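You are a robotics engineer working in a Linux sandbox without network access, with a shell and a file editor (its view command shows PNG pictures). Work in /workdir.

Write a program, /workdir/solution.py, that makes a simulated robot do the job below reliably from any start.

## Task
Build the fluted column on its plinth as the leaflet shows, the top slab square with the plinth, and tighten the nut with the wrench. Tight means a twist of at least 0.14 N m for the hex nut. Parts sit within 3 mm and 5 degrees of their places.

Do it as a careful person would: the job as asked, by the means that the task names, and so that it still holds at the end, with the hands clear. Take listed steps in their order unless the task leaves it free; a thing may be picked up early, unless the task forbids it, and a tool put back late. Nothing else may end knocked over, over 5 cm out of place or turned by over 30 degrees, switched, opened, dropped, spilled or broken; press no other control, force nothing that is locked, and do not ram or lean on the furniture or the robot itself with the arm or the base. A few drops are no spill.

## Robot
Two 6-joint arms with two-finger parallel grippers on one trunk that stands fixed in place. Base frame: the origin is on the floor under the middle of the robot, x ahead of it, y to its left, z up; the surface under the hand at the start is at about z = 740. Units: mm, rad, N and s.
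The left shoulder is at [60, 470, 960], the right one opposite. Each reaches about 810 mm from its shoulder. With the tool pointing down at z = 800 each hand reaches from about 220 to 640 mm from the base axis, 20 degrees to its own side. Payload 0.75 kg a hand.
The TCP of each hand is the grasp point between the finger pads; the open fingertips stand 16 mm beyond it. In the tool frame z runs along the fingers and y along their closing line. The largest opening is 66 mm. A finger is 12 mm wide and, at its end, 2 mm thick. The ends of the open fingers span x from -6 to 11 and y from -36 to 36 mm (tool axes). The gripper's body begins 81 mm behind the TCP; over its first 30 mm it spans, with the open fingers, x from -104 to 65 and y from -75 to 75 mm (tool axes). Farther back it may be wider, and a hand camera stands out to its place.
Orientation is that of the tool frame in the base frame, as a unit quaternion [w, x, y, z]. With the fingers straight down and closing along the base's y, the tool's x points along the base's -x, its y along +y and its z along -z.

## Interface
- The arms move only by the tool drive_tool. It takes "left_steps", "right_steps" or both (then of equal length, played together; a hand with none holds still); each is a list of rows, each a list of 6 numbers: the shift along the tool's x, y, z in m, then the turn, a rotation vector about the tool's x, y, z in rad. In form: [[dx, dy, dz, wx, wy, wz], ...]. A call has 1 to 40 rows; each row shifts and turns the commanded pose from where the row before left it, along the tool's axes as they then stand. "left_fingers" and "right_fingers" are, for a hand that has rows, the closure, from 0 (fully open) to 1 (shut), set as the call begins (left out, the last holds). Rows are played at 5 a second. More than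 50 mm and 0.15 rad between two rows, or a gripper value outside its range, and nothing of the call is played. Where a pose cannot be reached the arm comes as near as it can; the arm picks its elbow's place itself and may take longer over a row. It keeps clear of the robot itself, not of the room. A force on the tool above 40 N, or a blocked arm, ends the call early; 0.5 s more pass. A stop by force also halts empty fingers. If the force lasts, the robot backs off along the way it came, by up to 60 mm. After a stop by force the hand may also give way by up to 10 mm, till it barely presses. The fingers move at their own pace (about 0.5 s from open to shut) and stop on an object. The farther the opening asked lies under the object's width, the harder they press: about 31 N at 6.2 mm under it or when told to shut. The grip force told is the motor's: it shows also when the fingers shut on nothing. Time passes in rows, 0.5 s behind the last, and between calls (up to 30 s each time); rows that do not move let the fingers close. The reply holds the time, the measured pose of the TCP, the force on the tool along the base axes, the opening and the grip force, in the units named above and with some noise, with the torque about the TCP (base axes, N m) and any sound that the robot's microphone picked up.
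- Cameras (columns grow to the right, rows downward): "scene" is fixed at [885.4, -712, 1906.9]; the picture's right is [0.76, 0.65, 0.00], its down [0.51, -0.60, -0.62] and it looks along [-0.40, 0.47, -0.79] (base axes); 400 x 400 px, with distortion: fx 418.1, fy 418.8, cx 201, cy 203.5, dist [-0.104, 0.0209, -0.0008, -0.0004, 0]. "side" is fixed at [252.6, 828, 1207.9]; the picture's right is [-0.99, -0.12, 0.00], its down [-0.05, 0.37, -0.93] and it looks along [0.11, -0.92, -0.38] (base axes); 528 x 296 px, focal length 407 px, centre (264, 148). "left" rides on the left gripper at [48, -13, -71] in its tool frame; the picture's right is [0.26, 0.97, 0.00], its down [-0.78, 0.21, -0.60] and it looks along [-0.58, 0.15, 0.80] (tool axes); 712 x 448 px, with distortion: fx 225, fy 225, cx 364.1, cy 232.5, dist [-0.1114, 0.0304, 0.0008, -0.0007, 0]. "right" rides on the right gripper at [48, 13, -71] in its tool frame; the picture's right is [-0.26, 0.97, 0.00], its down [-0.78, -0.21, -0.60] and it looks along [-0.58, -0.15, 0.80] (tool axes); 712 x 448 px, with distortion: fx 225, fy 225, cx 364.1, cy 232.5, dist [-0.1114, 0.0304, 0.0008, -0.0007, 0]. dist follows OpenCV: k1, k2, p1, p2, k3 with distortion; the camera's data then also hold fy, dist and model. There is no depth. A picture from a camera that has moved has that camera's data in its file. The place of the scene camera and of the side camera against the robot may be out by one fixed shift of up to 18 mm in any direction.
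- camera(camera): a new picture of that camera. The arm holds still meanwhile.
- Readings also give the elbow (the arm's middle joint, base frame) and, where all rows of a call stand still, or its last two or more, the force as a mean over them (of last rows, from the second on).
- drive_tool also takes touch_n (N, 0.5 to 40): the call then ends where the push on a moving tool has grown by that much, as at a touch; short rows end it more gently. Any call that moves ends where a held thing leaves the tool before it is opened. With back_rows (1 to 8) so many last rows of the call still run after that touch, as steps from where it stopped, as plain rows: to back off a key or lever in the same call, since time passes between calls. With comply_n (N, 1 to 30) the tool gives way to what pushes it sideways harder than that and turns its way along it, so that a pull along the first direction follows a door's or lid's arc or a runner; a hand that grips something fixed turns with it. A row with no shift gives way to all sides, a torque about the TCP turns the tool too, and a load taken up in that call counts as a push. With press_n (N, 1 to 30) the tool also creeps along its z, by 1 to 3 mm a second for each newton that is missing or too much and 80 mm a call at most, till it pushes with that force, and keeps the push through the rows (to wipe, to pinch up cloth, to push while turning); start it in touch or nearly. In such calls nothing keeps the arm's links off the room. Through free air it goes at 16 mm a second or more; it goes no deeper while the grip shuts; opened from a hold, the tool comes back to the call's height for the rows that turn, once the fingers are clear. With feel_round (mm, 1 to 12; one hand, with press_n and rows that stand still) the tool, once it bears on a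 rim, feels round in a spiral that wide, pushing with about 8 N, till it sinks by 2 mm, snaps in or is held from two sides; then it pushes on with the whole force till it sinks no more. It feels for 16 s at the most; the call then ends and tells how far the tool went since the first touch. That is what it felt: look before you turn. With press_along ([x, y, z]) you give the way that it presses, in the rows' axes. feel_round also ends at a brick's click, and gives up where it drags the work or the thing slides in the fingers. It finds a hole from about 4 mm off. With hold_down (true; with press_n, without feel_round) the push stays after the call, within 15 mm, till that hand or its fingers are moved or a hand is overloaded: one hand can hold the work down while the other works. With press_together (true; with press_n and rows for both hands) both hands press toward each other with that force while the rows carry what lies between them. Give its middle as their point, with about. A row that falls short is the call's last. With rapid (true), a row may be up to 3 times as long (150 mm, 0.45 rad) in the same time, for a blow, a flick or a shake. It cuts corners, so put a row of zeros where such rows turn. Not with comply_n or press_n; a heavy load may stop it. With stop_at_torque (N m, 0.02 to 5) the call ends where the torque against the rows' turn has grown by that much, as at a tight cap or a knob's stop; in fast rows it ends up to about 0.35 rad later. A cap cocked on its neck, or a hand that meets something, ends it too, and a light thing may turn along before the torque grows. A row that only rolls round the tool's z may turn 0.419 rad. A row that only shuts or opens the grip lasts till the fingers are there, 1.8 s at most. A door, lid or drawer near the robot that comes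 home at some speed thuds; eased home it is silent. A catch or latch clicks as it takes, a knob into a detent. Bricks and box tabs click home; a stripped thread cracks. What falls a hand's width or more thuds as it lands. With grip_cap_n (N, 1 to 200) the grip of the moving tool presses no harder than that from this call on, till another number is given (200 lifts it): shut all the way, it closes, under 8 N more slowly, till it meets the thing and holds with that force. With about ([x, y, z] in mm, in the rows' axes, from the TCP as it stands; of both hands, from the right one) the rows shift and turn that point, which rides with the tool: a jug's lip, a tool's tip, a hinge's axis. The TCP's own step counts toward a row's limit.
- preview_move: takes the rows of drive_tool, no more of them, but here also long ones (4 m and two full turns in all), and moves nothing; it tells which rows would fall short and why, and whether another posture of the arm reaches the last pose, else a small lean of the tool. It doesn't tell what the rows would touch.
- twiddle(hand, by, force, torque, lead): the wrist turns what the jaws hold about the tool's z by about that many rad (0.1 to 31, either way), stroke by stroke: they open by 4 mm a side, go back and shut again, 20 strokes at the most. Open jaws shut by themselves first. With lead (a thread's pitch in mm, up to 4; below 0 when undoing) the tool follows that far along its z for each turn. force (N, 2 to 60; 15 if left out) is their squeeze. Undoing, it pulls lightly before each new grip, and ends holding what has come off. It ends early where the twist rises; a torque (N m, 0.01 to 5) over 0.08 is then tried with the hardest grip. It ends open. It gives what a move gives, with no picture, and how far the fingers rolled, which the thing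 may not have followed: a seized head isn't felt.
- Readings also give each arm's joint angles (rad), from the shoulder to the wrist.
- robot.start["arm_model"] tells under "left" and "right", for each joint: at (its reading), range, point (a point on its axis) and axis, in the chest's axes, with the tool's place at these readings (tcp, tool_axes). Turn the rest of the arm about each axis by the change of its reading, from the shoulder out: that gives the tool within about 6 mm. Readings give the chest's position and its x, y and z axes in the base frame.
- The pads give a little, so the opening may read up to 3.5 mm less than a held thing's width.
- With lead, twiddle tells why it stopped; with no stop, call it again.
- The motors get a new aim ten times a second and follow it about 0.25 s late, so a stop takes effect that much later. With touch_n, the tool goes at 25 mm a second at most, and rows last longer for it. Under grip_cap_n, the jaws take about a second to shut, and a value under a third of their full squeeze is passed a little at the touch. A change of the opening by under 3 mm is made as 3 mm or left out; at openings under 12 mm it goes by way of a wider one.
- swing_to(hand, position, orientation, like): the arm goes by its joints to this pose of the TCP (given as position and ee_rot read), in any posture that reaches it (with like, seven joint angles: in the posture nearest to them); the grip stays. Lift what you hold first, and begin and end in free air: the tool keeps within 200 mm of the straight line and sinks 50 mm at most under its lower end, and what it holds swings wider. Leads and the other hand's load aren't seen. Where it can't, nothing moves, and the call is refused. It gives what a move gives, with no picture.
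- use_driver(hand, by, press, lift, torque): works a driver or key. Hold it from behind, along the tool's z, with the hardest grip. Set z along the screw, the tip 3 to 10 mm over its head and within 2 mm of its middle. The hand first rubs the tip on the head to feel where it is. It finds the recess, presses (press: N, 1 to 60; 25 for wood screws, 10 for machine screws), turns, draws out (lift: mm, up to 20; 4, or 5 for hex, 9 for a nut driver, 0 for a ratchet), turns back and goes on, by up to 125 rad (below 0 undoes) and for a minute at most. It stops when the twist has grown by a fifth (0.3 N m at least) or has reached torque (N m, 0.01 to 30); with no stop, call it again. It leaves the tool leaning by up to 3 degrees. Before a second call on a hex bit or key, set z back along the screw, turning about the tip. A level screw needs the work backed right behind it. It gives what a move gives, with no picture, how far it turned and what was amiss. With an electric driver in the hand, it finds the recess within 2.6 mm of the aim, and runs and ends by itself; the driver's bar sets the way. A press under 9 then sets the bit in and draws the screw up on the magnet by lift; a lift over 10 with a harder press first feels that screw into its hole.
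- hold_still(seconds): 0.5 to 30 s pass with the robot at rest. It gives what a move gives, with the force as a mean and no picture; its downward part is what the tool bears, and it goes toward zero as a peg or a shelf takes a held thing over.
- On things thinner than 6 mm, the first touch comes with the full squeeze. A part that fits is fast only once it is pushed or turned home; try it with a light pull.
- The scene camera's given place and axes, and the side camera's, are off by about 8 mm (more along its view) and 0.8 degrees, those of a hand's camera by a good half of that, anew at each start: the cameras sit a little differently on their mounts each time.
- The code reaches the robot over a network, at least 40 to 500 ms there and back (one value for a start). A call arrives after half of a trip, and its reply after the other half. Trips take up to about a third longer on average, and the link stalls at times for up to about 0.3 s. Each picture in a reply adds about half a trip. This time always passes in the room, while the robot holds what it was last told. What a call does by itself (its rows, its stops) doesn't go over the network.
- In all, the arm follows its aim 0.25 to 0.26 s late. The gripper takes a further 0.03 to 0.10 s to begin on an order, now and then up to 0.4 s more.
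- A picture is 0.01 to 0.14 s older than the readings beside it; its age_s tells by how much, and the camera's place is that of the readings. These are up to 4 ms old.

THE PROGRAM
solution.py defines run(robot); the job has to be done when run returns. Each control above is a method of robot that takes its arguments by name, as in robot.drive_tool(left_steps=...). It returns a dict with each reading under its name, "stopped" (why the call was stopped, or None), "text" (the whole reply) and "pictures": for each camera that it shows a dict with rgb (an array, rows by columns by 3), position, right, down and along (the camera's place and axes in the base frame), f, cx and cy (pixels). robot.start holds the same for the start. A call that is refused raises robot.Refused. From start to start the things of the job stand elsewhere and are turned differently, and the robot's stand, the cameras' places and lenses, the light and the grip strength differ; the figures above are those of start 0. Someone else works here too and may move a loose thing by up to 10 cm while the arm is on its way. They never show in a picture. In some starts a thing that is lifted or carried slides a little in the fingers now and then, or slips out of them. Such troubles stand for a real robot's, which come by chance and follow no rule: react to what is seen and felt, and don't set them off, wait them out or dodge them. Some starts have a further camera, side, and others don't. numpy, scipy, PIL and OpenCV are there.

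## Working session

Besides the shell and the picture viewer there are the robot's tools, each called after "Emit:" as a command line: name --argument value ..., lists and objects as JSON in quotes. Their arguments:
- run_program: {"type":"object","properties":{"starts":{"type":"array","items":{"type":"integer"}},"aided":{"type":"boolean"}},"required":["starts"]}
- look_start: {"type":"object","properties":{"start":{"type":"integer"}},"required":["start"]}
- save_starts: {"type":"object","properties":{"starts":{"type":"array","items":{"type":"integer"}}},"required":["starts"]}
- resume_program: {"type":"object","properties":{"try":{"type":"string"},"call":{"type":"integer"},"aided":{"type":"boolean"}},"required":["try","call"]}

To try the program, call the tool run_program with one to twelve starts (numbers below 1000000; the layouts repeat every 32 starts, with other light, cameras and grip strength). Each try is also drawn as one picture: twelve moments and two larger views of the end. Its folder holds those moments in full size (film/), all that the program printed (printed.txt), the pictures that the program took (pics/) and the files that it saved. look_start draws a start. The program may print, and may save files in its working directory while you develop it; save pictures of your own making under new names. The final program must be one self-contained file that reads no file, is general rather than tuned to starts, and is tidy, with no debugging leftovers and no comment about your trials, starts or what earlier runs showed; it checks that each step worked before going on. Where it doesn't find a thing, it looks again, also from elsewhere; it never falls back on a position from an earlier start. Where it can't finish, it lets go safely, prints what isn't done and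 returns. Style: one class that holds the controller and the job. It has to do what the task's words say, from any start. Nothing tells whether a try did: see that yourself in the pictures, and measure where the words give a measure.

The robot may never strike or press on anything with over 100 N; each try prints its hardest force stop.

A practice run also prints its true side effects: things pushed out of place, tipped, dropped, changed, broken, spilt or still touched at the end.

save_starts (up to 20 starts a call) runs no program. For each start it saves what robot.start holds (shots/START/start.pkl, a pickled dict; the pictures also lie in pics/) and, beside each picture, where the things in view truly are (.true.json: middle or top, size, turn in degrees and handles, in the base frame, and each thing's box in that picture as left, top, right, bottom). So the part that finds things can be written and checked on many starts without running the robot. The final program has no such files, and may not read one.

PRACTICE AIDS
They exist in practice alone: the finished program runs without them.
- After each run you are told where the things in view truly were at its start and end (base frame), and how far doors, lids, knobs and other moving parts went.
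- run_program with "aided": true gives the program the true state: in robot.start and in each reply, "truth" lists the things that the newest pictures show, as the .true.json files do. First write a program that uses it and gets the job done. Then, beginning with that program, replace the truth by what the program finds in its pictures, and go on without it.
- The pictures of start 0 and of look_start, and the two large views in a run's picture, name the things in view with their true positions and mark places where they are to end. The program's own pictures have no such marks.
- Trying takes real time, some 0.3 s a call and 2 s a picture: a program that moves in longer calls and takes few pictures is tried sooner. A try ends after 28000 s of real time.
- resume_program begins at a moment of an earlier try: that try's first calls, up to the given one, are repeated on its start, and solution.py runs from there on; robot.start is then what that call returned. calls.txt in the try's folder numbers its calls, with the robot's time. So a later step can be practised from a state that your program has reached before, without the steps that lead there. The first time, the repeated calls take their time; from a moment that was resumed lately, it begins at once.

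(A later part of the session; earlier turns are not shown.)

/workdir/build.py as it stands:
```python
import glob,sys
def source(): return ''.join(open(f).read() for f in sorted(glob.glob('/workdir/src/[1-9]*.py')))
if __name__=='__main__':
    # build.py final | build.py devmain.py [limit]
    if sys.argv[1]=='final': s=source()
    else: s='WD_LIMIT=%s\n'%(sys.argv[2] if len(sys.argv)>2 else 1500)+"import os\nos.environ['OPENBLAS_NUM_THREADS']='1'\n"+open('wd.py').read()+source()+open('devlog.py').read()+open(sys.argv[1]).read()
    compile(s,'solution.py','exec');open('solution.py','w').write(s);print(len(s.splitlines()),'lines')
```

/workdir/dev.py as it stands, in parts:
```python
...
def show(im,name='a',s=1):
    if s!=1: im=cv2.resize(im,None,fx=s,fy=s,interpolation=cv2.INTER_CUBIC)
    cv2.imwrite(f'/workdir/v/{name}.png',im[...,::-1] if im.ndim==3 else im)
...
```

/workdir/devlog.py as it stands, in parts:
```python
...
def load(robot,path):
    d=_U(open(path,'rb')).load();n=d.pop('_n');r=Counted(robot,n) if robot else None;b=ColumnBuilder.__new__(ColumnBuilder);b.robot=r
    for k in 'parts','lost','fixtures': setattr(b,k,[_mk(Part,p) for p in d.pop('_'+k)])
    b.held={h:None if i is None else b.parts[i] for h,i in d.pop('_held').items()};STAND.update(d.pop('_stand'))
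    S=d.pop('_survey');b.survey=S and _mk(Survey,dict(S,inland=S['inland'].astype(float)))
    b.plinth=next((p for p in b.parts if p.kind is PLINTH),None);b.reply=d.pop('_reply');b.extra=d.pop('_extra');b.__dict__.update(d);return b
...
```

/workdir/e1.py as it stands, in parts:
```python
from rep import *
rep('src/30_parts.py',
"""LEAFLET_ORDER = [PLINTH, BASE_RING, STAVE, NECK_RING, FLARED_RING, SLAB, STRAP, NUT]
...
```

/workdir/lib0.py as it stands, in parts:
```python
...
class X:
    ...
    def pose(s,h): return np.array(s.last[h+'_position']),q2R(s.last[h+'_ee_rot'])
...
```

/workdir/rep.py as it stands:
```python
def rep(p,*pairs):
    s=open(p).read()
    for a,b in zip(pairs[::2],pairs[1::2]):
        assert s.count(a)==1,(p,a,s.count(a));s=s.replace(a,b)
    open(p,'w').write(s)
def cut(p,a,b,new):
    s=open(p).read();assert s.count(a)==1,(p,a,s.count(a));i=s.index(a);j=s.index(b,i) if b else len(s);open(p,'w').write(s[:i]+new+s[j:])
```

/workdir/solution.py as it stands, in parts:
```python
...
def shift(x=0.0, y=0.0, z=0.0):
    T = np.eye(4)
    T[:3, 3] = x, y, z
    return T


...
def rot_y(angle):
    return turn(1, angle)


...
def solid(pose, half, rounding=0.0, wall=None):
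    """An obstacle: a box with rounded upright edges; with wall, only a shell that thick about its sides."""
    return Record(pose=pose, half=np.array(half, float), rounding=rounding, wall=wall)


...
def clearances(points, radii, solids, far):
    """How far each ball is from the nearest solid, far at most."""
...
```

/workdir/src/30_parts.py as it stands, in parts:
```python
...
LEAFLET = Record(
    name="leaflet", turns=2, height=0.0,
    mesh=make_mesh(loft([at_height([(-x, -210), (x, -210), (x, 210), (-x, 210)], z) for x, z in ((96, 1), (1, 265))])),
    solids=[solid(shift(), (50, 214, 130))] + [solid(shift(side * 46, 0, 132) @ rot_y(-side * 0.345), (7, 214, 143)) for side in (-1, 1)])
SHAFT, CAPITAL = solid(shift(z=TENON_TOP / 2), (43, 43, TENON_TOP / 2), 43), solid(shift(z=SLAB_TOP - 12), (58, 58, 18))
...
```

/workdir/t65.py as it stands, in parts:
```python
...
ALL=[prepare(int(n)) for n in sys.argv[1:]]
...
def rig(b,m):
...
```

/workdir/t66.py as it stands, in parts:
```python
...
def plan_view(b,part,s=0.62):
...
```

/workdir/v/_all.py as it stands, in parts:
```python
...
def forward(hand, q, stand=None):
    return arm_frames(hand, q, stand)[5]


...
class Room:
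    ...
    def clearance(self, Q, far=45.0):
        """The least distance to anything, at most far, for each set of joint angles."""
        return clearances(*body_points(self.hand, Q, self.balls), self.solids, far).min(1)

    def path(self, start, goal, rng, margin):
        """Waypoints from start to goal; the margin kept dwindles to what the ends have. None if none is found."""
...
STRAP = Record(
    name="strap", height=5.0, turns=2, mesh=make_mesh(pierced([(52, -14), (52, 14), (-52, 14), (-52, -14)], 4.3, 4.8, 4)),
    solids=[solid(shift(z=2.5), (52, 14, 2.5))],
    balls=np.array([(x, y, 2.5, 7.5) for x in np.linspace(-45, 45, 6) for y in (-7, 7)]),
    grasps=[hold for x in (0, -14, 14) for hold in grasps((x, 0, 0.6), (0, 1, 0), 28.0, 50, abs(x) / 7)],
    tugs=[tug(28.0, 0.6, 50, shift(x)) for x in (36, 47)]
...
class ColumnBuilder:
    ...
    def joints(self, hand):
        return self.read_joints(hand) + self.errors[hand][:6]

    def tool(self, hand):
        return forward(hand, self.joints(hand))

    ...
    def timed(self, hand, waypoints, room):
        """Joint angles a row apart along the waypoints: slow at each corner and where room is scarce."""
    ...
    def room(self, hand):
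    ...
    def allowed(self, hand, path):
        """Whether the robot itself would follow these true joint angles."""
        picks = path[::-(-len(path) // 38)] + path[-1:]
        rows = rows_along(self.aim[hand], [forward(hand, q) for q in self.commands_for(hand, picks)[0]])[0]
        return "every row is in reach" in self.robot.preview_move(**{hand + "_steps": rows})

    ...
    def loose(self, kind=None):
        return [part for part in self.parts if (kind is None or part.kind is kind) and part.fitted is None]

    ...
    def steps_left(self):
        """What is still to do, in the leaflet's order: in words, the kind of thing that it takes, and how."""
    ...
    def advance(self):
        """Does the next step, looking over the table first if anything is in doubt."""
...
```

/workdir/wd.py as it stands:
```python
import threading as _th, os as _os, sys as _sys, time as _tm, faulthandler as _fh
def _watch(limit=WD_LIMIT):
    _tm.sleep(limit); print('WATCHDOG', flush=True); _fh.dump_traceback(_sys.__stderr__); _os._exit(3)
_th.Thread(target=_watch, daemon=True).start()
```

```bash
cd /workdir && sleep 240; cat o1.txt o2.txt | sed 's/\[The column is built and its nut is tight.\]/OK/' | cut -c1-300; pgrep -f t65 | wc -l
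```

```text
0 [414.  -7.] BRr-30(4.8) lA-30(2.6) lA-30(2.6) lA-20(2.7) lA-20(2.7) rA-50(4.6) lA-40(5.5) lA-60(7.1) *lB-50(10.8) rA-20(2.8) | NRr-20(3.4) FRr-20(2.8) SLr-30(2.8) STl-50(3.0) NUr-20(6.5) sweep 120 lean -40 SPl-10(3.4) OK calls 339 t 597 cpu 18
1 [465. 240.] BRl-30(4.7) lA+10(2.3) lA-20(2.2) lA-20(2.3) lA-10(2.4) lA-10(2.4) lA+10(2.5) lA+0(2.6) *lB-30(9.6) lA-10(2.8) | NRl-40(5.5) FRl-30(3.4) SL*r-20(6.7) SLl-30(2.9) STl-30(2.4) NUl+0(3.1) sweep 180 lean 0 SPl+10(2.7) OK calls 347 t 616 cpu 18
2 [415. -10.] BRr-30(4.8) ST*r-20(13.9) lA-30(2.5) lA-30(2.6) lA-20(2.7) lA-20(2.8) lA-30(4.0) lA-30(4.3) lA-50(4.7) *lB-40(10.8) rA-20(2.9) | NRr-20(3.3) FRr-20(2.8) SLr-40(2.9) STr+20(3.3) NUr-20(5.3) sweep 120 lean -40 SPl-10(3.7) OK calls 349 t 628 cpu 18
3 [415.  90.] BRl-30(5.1) lA-20(2.3) lA-30(2.4) lA+10(2.5) lA-20(2.5) lA-10(2.6) lA-10(2.9) lA-20(3.5) *lA-60(9.4) rA-30(3.9) | NRr-40(4.0) FRr-40(3.6) SLr-40(3.3) STl-10(6.7) NUl-20(3.3) sweep 180 lean 0 SPl+0(2.8) OK calls 329 t 587 cpu 17
4 [558. -64.] BRr-30(5.0) rA-30(2.9) rA-40(3.3) lA-50(3.8) lA-50(4.3) rA-50(5.7) lA-60(6.4) lA+60(9.0) *lK-50(21.7) rA-70(10.2) | NRr-30(4.0) FRr-30(3.6) SLr-40(4.2) STr-50(3.8) NUr-30(6.5) sweep 60 lean -40 SP*r-20(8.8) SPr-30(4.9) SPr-20(2.9) OK calls 375 t 683 cpu 19
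5 [415. -60.] BRr-30(5.7) rA+10(2.6) rA-30(2.7) lA-30(2.8) rA-20(3.2) rA-40(3.2) rA-30(3.7) lA-50(4.5) lA-40(4.8) | NRr+20(3.1) FRr-20(2.6) SLr-20(2.6) STr+20(2.6) NUr-20(3.8) sweep 180 lean 0 SPr+0(3.6) OK calls 318 t 578 cpu 19
6 [515. -10.] BRr-30(5.0) lA-40(2.8) lA-50(3.2) lA-40(3.3) lA-30(4.3) lB-40(8.4) lK-50(11.9) *rB+70(19.4) rA-60(5.6) *lB-80(15.0) rA-30(4.2) | NRr-30(3.8) ST*r-20(6.2) FRr-40(3.5) SLr-40(3.4) STr-50(3.5) NUr-40(5.8) sweep 60 lean -40 SPl-30(5.1) OK calls 370 t 653 cpu 21
7 [415. -10.] BRr-30(4.8) lA-30(2.5) lA-30(2.6) rA-30(2.7) lA-20(3.0) lA-20(3.2) rA-40(3.6) lA-30(4.2) lA-50(4.7) | NRr-20(3.3) FRr-20(2.8) SLr-30(2.7) STr+20(3.1) NUr-30(3.8) sweep 120 lean -40 SPl-10(3.7) OK calls 322 t 580 cpu 16
8 [465.  40.] BRr-30(5.0) lA-30(2.5) lA+20(2.6) lA-20(2.6) lA-40(3.0) lA-20(3.0) lA-40(4.2) lB-30(8.2) *lB-40(11.4) rA-30(3.6) | NRr-40(3.8) FRr-40(3.3) SLr-40(3.3) STl-40(2.9) NUl-20(5.8) sweep 120 lean -40 SPl-10(3.7) OK calls 333 t 578 cpu 20
9 [465.  40.] BRr-30(5.0) lA-30(2.4) lA-20(2.6) lA-20(2.6) lA-40(2.9) rA-30(3.0) lA-40(4.3) lA-50(4.8) rA-50(5.8) | NRr-40(3.9) ST*r-20(6.8) FRr-40(3.3) SLr-40(3.3) STr+40(3.6) NUl-30(4.3) sweep 120 lean -40 SPl-10(3.7) OK calls 337 t 598 cpu 17
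10 [465.  40.] BRr-30(5.0) lA-30(2.5) lA+20(2.6) lA+20(2.7) lA-20(3.0) rA-40(4.7) lA-40(4.9) rA-50(5.8) *lM-30(11.8) rA-30(3.6) | NRr-40(3.9) FRr-40(3.4) SLr-40(3.3) STr-50(3.6) NUl-30(4.0) sweep 120 lean -40 SPl-10(3.7) OK calls 342 t 618 cpu 18
12 [415.  90.] BRl-30(5.5) lA-20(2.3) lA-20(2.4) lA-20(2.3) lA+10(2.4) lA-20(2.9) lA-20(2.9) rA-40(4.3) lB-40(8.2) | NRr-40(4.1) FRr-40(3.5) SLr-40(3.4) STr-50(3.4) NUl-20(2.9) sweep 180 lean 0 SPl+0(2.8) OK calls 317 t 561 cpu 21
13 [465.  40.] BRr-30(5.0) lA+20(2.6) lA-20(2.7) lA-20(3.1) lA-20(3.6) rA-60(4.2) lA-50(4.6) lB-30(8.3) *lB-40(11.5) rA-30(3.6) | NRr-40(3.9) FRr-40(3.3) SLr-40(3.4) [Looking again, because there is no way to carry the strap.] [stock] [Looking again, because there is no way to carry the strap.] [Not
14 [465.  40.] BRr-30(5.0) lA-30(2.4) lA-30(2.5) lA+20(2.6) lA-20(2.8) rA-40(4.0) rA-40(4.5) lA-40(4.7) lA-40(4.7) | NRr-40(3.8) FRr-40(3.4) SLr-40(3.5) STr-50(5.4) NUl-30(4.1) sweep 120 lean -40 SPl-10(3.7) OK calls 320 t 565 cpu 16
15 [465. -10.] BRr-30(4.9) lA-40(2.6) lA-30(3.0) lA-30(3.1) rA-30(4.0) lA-30(4.2) lA-50(5.2) rA-40(5.7) *lA+0(9.6) rA-40(4.6) | NRr-30(3.5) FRr-30(3.0) SLr-40(3.3) STl-30(5.3) NUr-30(12.3) NUl-30(6.0) sweep 60 lean -30 SPl-20(4.9) OK calls 356 t 620 cpu 20
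16 [465.  40.] BRr-30(5.1) lA-30(2.4) lA-20(2.7) lA-20(2.7) lA-20(3.1) rA-40(3.8) lA-40(4.1) lA-50(4.5) lB-30(8.2) | NRr-40(3.8) FRr-40(3.6) SLr-40(3.3) STr-50(3.4) NUl-30(3.8) sweep 120 lean -40 SPl-10(3.7) OK calls 320 t 563 cpu 17
17 [465.  90.] BRl-30(5.5) lA-30(2.4) lA-40(2.6) lA+10(2.5) lA-10(2.8) lA-20(2.8) lA-10(3.0) lA-30(4.0) *lB-40(12.6) rA-40(4.5) | NRr-40(4.6) FRr-40(4.5) SLr-50(4.0) STl-30(10.5) NUl-20(4.3) sweep 120 lean -30 SPl-10(3.1) OK calls 331 t 596 cpu 17
18 [465.  40.] BRr-30(5.1) lA-20(2.6) lA-20(3.1) lA-30(3.2) lA-40(3.5) lA-40(4.6) lA+40(4.6) lA-10(6.4) *lA-70(11.2) rA-30(3.6) | NRr-40(3.9) FRr-40(3.4) SLr-40(3.5) STr-50(3.5) NUl-30(3.8) sweep 120 lean -40 SPl-10(3.7) OK calls 334 t 590 cpu 15
19 [515. -10.] BRr-30(5.0) lA-40(2.8) lA-50(3.5) lA+30(3.9) rM-30(4.8) lA-30(4.9) lB-40(8.1) lA+60(9.0) *lM+20(12.1) rA-30(3.7) | NRr-30(3.8) FRr-40(3.6) SLr-40(3.4) STl-50(7.1) NUr-30(13.3) NUr-40(5.3) sweep 60 lean -40 SPl-30(5.1) OK calls 352 t 622 cpu 20
20 [ 465. -110.] BRr-30(4.7) rA-30(2.8) rA+0(3.0) rA-40(3.1) lA-50(4.0) lA-50(4.2) rA-40(4.5) lA-50(4.8) lB-40(8.3) | NRr-20(3.1) FRr-20(2.5) SLr-20(2.7) STr-40(9.2) STr+10(2.9) NUr-20(3.0) sweep 180 lean 0 SPr+10(3.3) OK calls 330 t 596 cpu 21
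21 [415.  90.] BRr-30(5.3) lA+10(2.4) lA-20(2.3) lA-20(2.5) lA+0(2.6) lA-10(2.9) rA-40(3.9) rA-30(4.2) lA-40(4.3) | NRr-40(4.0) FRr-40(3.5) SLr-40(3.5) STl-30(2.8) NUl-20(3.1) sweep 180 lean 0 SPl+0(2.8) OK calls 318 t 559 cpu 17
22 [515.  40.] BRl-30(7.2) *lA-20(4.8) ST*l-30(8.0) lA-30(2.6) lA-30(2.6) lA-40(2.7) lA-30(3.0) rA-40(3.4) lA-50(4.9) lA-60(6.5) lB-50(14.8) | NRr-40(4.1) FRr-40(3.9) SLr-50(4.5) STl-30(4.3) NUl-30(9.3) sweep 60 lean -50 SPl-20(4.7) OK calls 350 t 607 cpu 19
23 [465.  40.] BRr-30(5.0) lA-30(2.5) lA-30(2.5) lA+20(2.6) lA+20(2.6) lA-40(4.1) lA-50(4.7) lA-20(6.4) *lB-40(12.2) rA-30(4.0) | NRr-40(3.9) FRr-40(3.6) SLr-40(3.7) STl-30(3.9) NUl-20(6.6) sweep 120 lean -40 SPl-10(3.7) OK calls 333 t 594 cpu 17
24 [465. 240.] BRl-30(4.6) lA-20(2.2) lA-10(2.3) lA-10(2.3) lA+0(2.4) lA+20(2.5) lA-10(2.5) lA-10(2.6) lA-40(4.4) | NRl-40(4.7) FRl-30(3.1) SL*r-20(7.1) SLl-30(2.9) STl+0(3.0) NUl-20(2.8) sweep 180 lean 0 SPl+10(2.7) OK calls 331 t 583 cpu 16
25 [465.  40.] BRr-30(5.0) lA-30(2.5) lA+20(2.6) lA-20(2.8) lA+20(3.0) rA-40(3.1) lA-40(4.2) lA-40(4.5) lA-20(6.3) | NRr-40(3.9) FRr-40(3.4) SLr-50(3.8) STl-40(4.2) NUl-30(3.9) sweep 120 lean -40 SPl-10(3.7) OK calls 321 t 578 cpu 16
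26 [465.  90.] BRl-30(5.3) lA-30(2.3) lA-20(2.5) lA+0(2.7) lA-40(2.8) lA-10(2.8) lA-10(2.8) lA-30(3.5) *lA-20(10.3) rA-40(4.3) | NRr-40(4.6) FRr-40(4.2) SLr-50(3.9) STr-50(7.2) NUl-20(3.9) sweep 120 lean -30 SPl-10(3.1) OK calls 332 t 585 cpu 18
27 [465. -60.] BRr-30(4.8) rA-30(2.6) lA-40(2.9) lA-50(3.1) lA-40(3.6) rA-50(4.4) lA-30(4.7) lA-60(5.7) lB-40(7.6) | NRr-20(3.2) FRr-20(2.7) SLr-30(3.0) STl-40(60.4) STl-40(5.9) NUr-20(4.5) sweep 60 lean -30 SPr-10(4.3) OK calls 341 t 624 cpu 20
28 [465.  40.] BRr-30(5.1) lA+20(2.6) lA-20(2.7) lA-20(2.9) lA+20(2.9) lA-40(4.4) lA-40(4.5) rA-40(4.9) *lA-40(9.4) rA-30(3.6) | NRr-40(3.9) FRr-40(3.4) SLr-40(3.5) STl-40(4.2) NUl-30(3.9) sweep 120 lean -40 SPl-10(3.7) OK calls 338 t 595 cpu 17
29 [515.  40.] BRr+30(8.0) rA-70(5.1) lA-30(2.7) lA-30(3.4) lA-30(3.7) lA-60(5.3) lA-50(4.7) rA-50(5.8) *lA-50(11.2) rA-40(4.3) | NRr-40(4.1) FRr-40(4.1) SLr-50(4.7) STr-50(5.6) NUr-40(7.6) sweep 60 lean -50 SPl-20(4.7) OK calls 335 t 595 cpu 18
1
```

```bash
cd /workdir && python3 t66.py 13 2>&1 | cut -c1-250; python3 t82.py 13 2>&1 | cut -c1-250; python3 - <<'E'
import json,glob
f=glob.glob('/workdir/shots/13/pics/*scene.true.json')
d=json.load(open(f[0]))
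for t in (d if isinstance(d,list) else d.get('things',d)):
    if 'strap' in t['name']: print(t)
E
tail -n2 o2.txt | cut -c1-300
```

```text
13 strap at [350. 147. 740.] x [-0.16 -0.99  0.  ] z [0. 0. 1.] dist [434, 681]
    take left reach 126 free 0 [] bound 0.7 room -0.4 step 1 ball [ 8.55 21.66 15.    1.04] solid [310.  70. 736.] [ 45. 100.   5.]
    take right reach 32 free 0 [] bound 1.6 room -5.2 step 1 ball [ -3.17 -22.94  10.     2.16] solid [310. 130. 736.] [42.5  5.  17. ]
    put left reach 52 free 52 [(28.0, -50), (28.0, -40), (28.0, -30), (28.0, -20), (28.0, -10), (28.0, 10), (28.0, 20), (28.0, 30), (28.0, 40), (28.0, 50)] 
    put right reach 28 free 28 [(28.0, -50), (28.0, -40), (28.0, -30), (28.0, 30), (28.0, 40), (28.0, 50)] 
13 strap [350. 147. 740.]
left tip [350. 147. 745.] swing -50 [(-40, np.float64(2.5)), (-40, np.float64(2.0)), (-30, np.float64(2.6)), (-30, np.float64(1.6)), (-20, np.float64(2.7)), (-20, np.float64(1.7)), (-10, np.float64(2.7)), (-10, np.float64(2.1)), (0, np.float64(2.7)),
       []
right tip [350. 147. 745.] swing -50 [(-40, np.float64(6.8))] drags 0 None
       []
left tip [356. 183. 745.] swing 0 [(-50, np.float64(4.4)), (-40, np.float64(2.1)), (-30, np.float64(2.1)), (-20, np.float64(1.6)), (-20, np.float64(1.9)), (-10, np.float64(1.6)), (-10, np.float64(1.5)), (0, np.float64(1.5)), (0, np.float64(1.5)), (10
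       []
right tip [356. 183. 745.] swing 0 [(-50, np.float64(7.3))] drags 0 None
       []
left tip [357. 193. 745.] swing 0 [(-50, np.float64(3.2)), (-40, np.float64(1.9)), (-30, np.float64(3.0)), (-20, np.float64(1.5)), (-10, np.float64(2.1)), (-10, np.float64(1.5)), (0, np.float64(1.5)), (0, np.float64(1.5)), (10, np.float64(1.5)), (20,
       []
left tip [350. 147. 745.] swing -50 [(-40, np.float64(2.0)), (-40, np.float64(2.5)), (-30, np.float64(1.6)), (-30, np.float64(2.6)), (-20, np.float64(1.7)), (-20, np.float64(2.7)), (-10, np.float64(2.1)), (-10, np.float64(2.7)), (0, np.float64(2.8)),
       []
right tip [350. 147. 745.] swing -50 [(-40, np.float64(6.8))] drags 0 None
       []
left tip [352. 162. 745.] swing -50 [(-40, np.float64(2.3)), (-30, np.float64(4.0)), (-30, np.float64(1.7)), (-20, np.float64(1.6)), (-20, np.float64(1.5)), (-10, np.float64(1.5)), (-10, np.float64(1.5)), (0, np.float64(1.5)), (0, np.float64(1.5)), (
       []
left tip [352. 162. 745.] swing -35 [(-40, np.float64(2.0)), (-30, np.float64(1.5)), (-30, np.float64(1.6)), (-20, np.float64(1.5)), (-20, np.float64(1.5)), (-10, np.float64(1.5)), (-10, np.float64(1.5)), (0, np.float64(1.5)), (0, np.float64(1.5)), (
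       []
right tip [352. 162. 745.] swing -35 [(-40, np.float64(4.9))] drags 0 None
       []
left tip [355. 177. 745.] swing -50 [(-30, np.float64(1.7)), (-20, np.float64(2.0)), (10, np.float64(2.5)), (20, np.float64(1.6)), (30, np.float64(3.3))] drags 1 None
       [([90.0, 0.0], 18)]
left tip [355. 177. 745.] swing -35 [(-40, np.float64(1.6)), (-30, np.float64(1.5)), (-20, np.float64(1.5)), (-10, np.float64(1.7)), (-10, np.float64(1.5)), (0, np.float64(1.5)), (0, np.float64(1.5)), (10, np.float64(1.5)), (10, np.float64(3.8)), (20
       []
left tip [357. 191. 745.] swing -35 [(-40, np.float64(1.6)), (-30, np.float64(2.1)), (20, np.float64(3.8)), (30, np.float64(1.7)), (40, np.float64(5.4))] drags 1 None
       [([90.0, 0.0], 18)]
left tip [357. 191. 745.] swing 35 [(-10, np.float64(3.0))] drags 0 None
       []
{'name': 'steel strap', 'centre': [350.0, 147.0, 756.0], 'size': [104.0, 28.0, 5.0], 'yaw': -99.0, 'tilt': 15, 'foot_top_z': [740.0, 773.0], 'box': [133, 176, 146, 195]}
30 [465.  40.] *rA-20(4.6) BRr-30(5.0) lA-30(2.6) lA-20(2.7) lA+20(2.7) lA-40(3.3) rA-40(4.0) lA-50(4.7) lA+40(5.4) *lA-40(9.0) rA-30(3.6) | NRr-40(3.8) FRr-40(3.4) SLr-40(3.5) [Looking again, because the right arm found no way.] [Looking again, because the right arm found no way.] [Not done: fit th
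31 [465.  40.] BRr-30(5.0) ST*r+20(4.8) lA-30(2.5) lA-20(2.7) lA-20(2.7) lA+10(3.3) lA-40(4.6) lA-50(4.7) *lM+20(12.1) rA-30(4.4) *lM+20(12.0) rA-30(4.0) | NRr-40(3.9) FRr-40(3.5) SLr-40(3.4) STr+40(3.7) NUl-20(7.8) sweep 120 lean -40 SPl-10(3.7) [The column is built and its nut is tight.] calls 376
```

View /workdir/v/a.png

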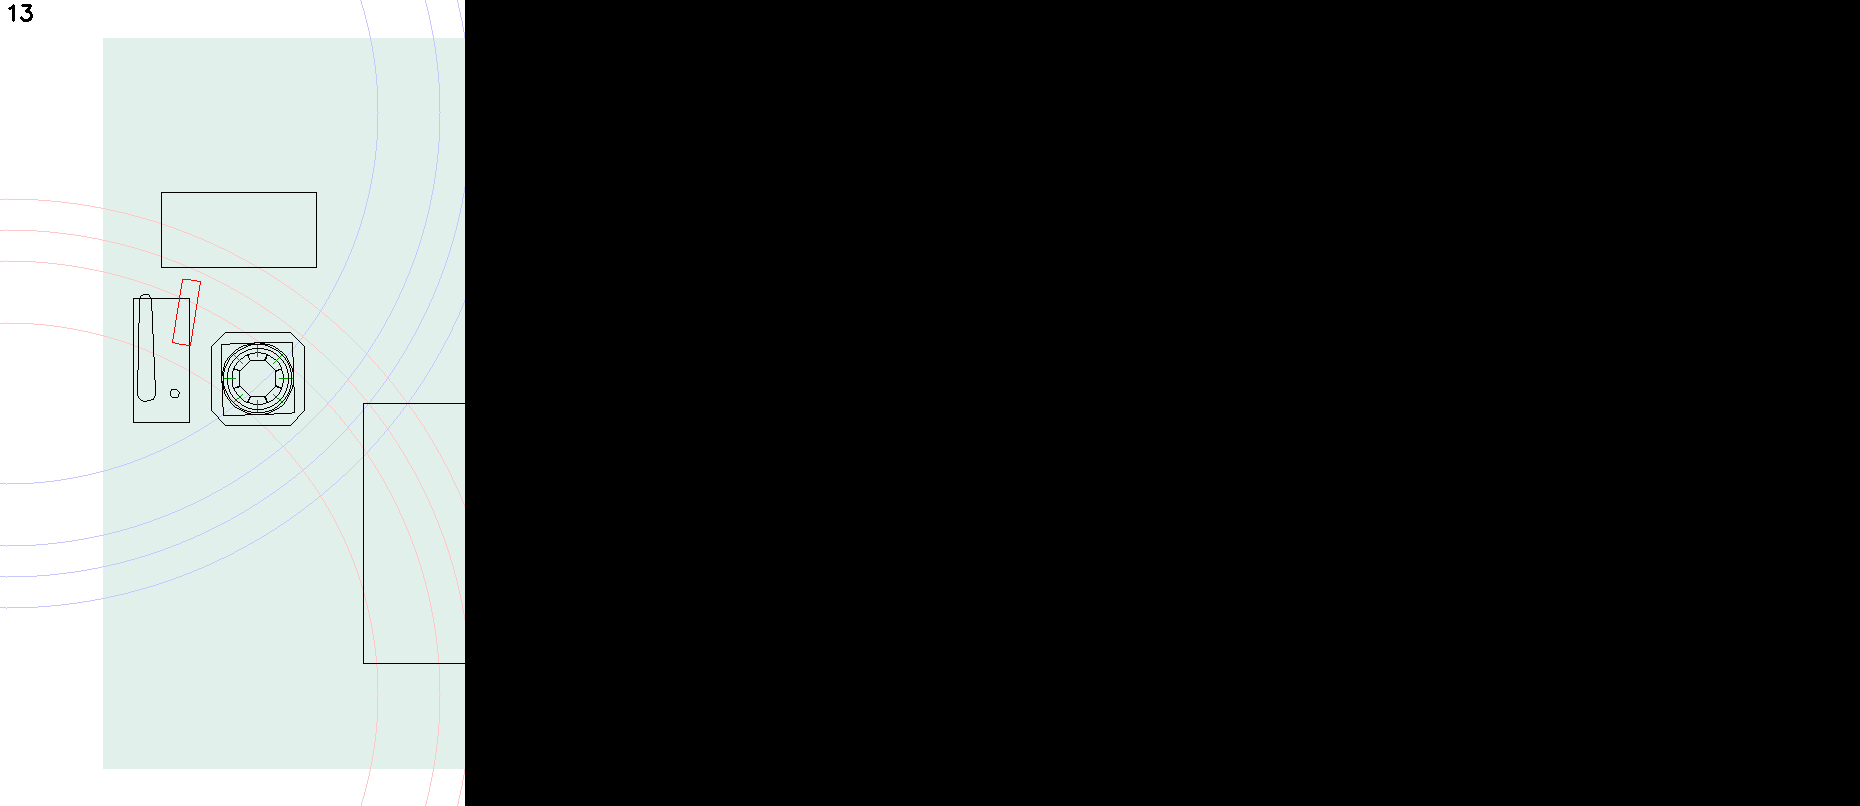

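```bash
cd /workdir && cat > t83.py <<'E'
exec(open('t66.py').read().split("if __name__=='__main__':\n  ims")[0])
import traceback
for n,(b,m) in zip(sys.argv[1:],ALL):
    rig(b,m);tv=b.travel
    def travel(h,goal,**k):
        try: return tv(h,goal,**k)
        except Trouble:
            R=b.room(h);print('from',b.tool(h)[:3,3].round(),b.joints(h).round(2),'to',forward(h,goal)[:3,3].round(),goal.round(2),'clear',R.clearance(np.array([b.joints(h),goal])),'held',b.held[h] and b.held[h].kind.name)
            for mg in (28,10,5): w=R.path(b.joints(h),goal,b.rng,mg);print(mg,w and len(w),w and b.allowed(h,b.timed(h,w,R)))
            raise
    b.travel=travel
    try:
        for k in range(25):
            if b.steps_left(): b.advance()
    except Trouble as e: print(e,b.log[-3:],[(p.kind.name,p.pose[:3,3].round(),p.pose[:3,0].round(2)) for p in b.loose(STRAP)]);show(plan_view(b,b.loose(STRAP)[0]))
E
python3 t83.py 30 2>&1 | cut -c1-300
```

```text
from [ 563. -325.  788.] [ 0.04  0.74  1.56  0.95  0.86 -1.92] to [426.  31. 998.] [ 0.75  0.75  0.79  0.66  1.28 -0.87] clear [-18.23  23.67] held top slab
28 None None
10 None None
5 None None
the right arm found no way ['| NRr-40(3.8)', 'FRr-40(3.4)', 'SLr-40(3.5)'] [('strap', array([610., 222., 740.]), array([0.8, 0.6, 0. ]))]
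```

```bash
cd /workdir && python3 - <<'E'
from rep import *
rep('src/30_parts.py','''    solids=[solid(shift(), (50, 214, 130))] + [solid(shift(side * 46, 0, 132) @ rot_y(-side * 0.345), (7, 214, 143)) for side in (-1, 1)])''',
'''    solids=[solid(shift(side * (53 - half), 0, 132) @ rot_y(-side * 0.345) @ shift(z=length - 143), (half, 214, length))
            for side in (-1, 1) for half, length in ((7, 143), (30, 95))])''')
E
python3 build.py final >/dev/null; python3 - <<'E'
import sys;sys.path.insert(0,'/workdir')
exec(open('/workdir/solution.py').read())
for z in (0,30,60,120,180,240,265):
    x=np.linspace(0,120,241);P=np.c_[x,0*x,0*x+z];d=clearances(P,0.0,LEAFLET.solids,50);print(z,'true',round(96*(1-z/265),1),'model',x[d<0].max() if (d<0).any() else None, 'holes',(d[x<96*(1-z/265)]>0).sum()/2)
E
python3 t65.py 30 11 | cut -c1-400
```

```text
0 true 96.0 model 100.5 holes 46.0
30 true 85.1 model 91.5 holes 28.0
60 true 74.3 model 80.5 holes 17.0
120 true 52.5 model 59.0 holes 0.0
180 true 30.8 model 37.5 holes 18.0
240 true 9.1 model 14.5 holes 0.0
265 true 0.0 model 6.5 holes 0.0
30 [465.  40.] *rA-20(4.6) BRr-30(5.0) lA-30(2.6) lA-20(2.7) lA+20(2.7) lA-40(3.3) rA-40(4.0) lA-50(4.7) lA+40(5.4) *lA-40(9.0) rA-30(3.6) | NRr-40(3.8) FRr-40(3.4) SLr-40(3.5) STl-30(4.7) NUl-20(5.7) sweep 120 lean -40 SPl-10(3.7) [The column is built and its nut is tight.] calls 354 t 617 cpu 21
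11 [465.  40.] *rM-20(8.5) BRr-30(5.0) lA-30(2.5) lA+20(2.6) lA-30(2.7) lA-30(2.6) lA-40(4.2) rA-30(3.2) *lM+20(12.1) rA-30(4.4) *lM-10(11.9) *lM-30(10.7) lA-40(4.2) | NRr-40(3.9) FRr-40(3.3) SLr-40(3.4) STr-50(18.9) STr-50(3.7) NUl-20(6.7) sweep 120 lean -40 SPl-10(3.7) [The column is built and its nut is tight.] calls 407 t 740 cpu 33
```

```bash
cd /workdir && rm -rf src_016a && cp -r src src_016a && python3 build.py x16.py 6300 && python3 -c "
import ast;ast.parse(open('solution.py').read());print('ok')"
```

```text
2427 lines
ok
```

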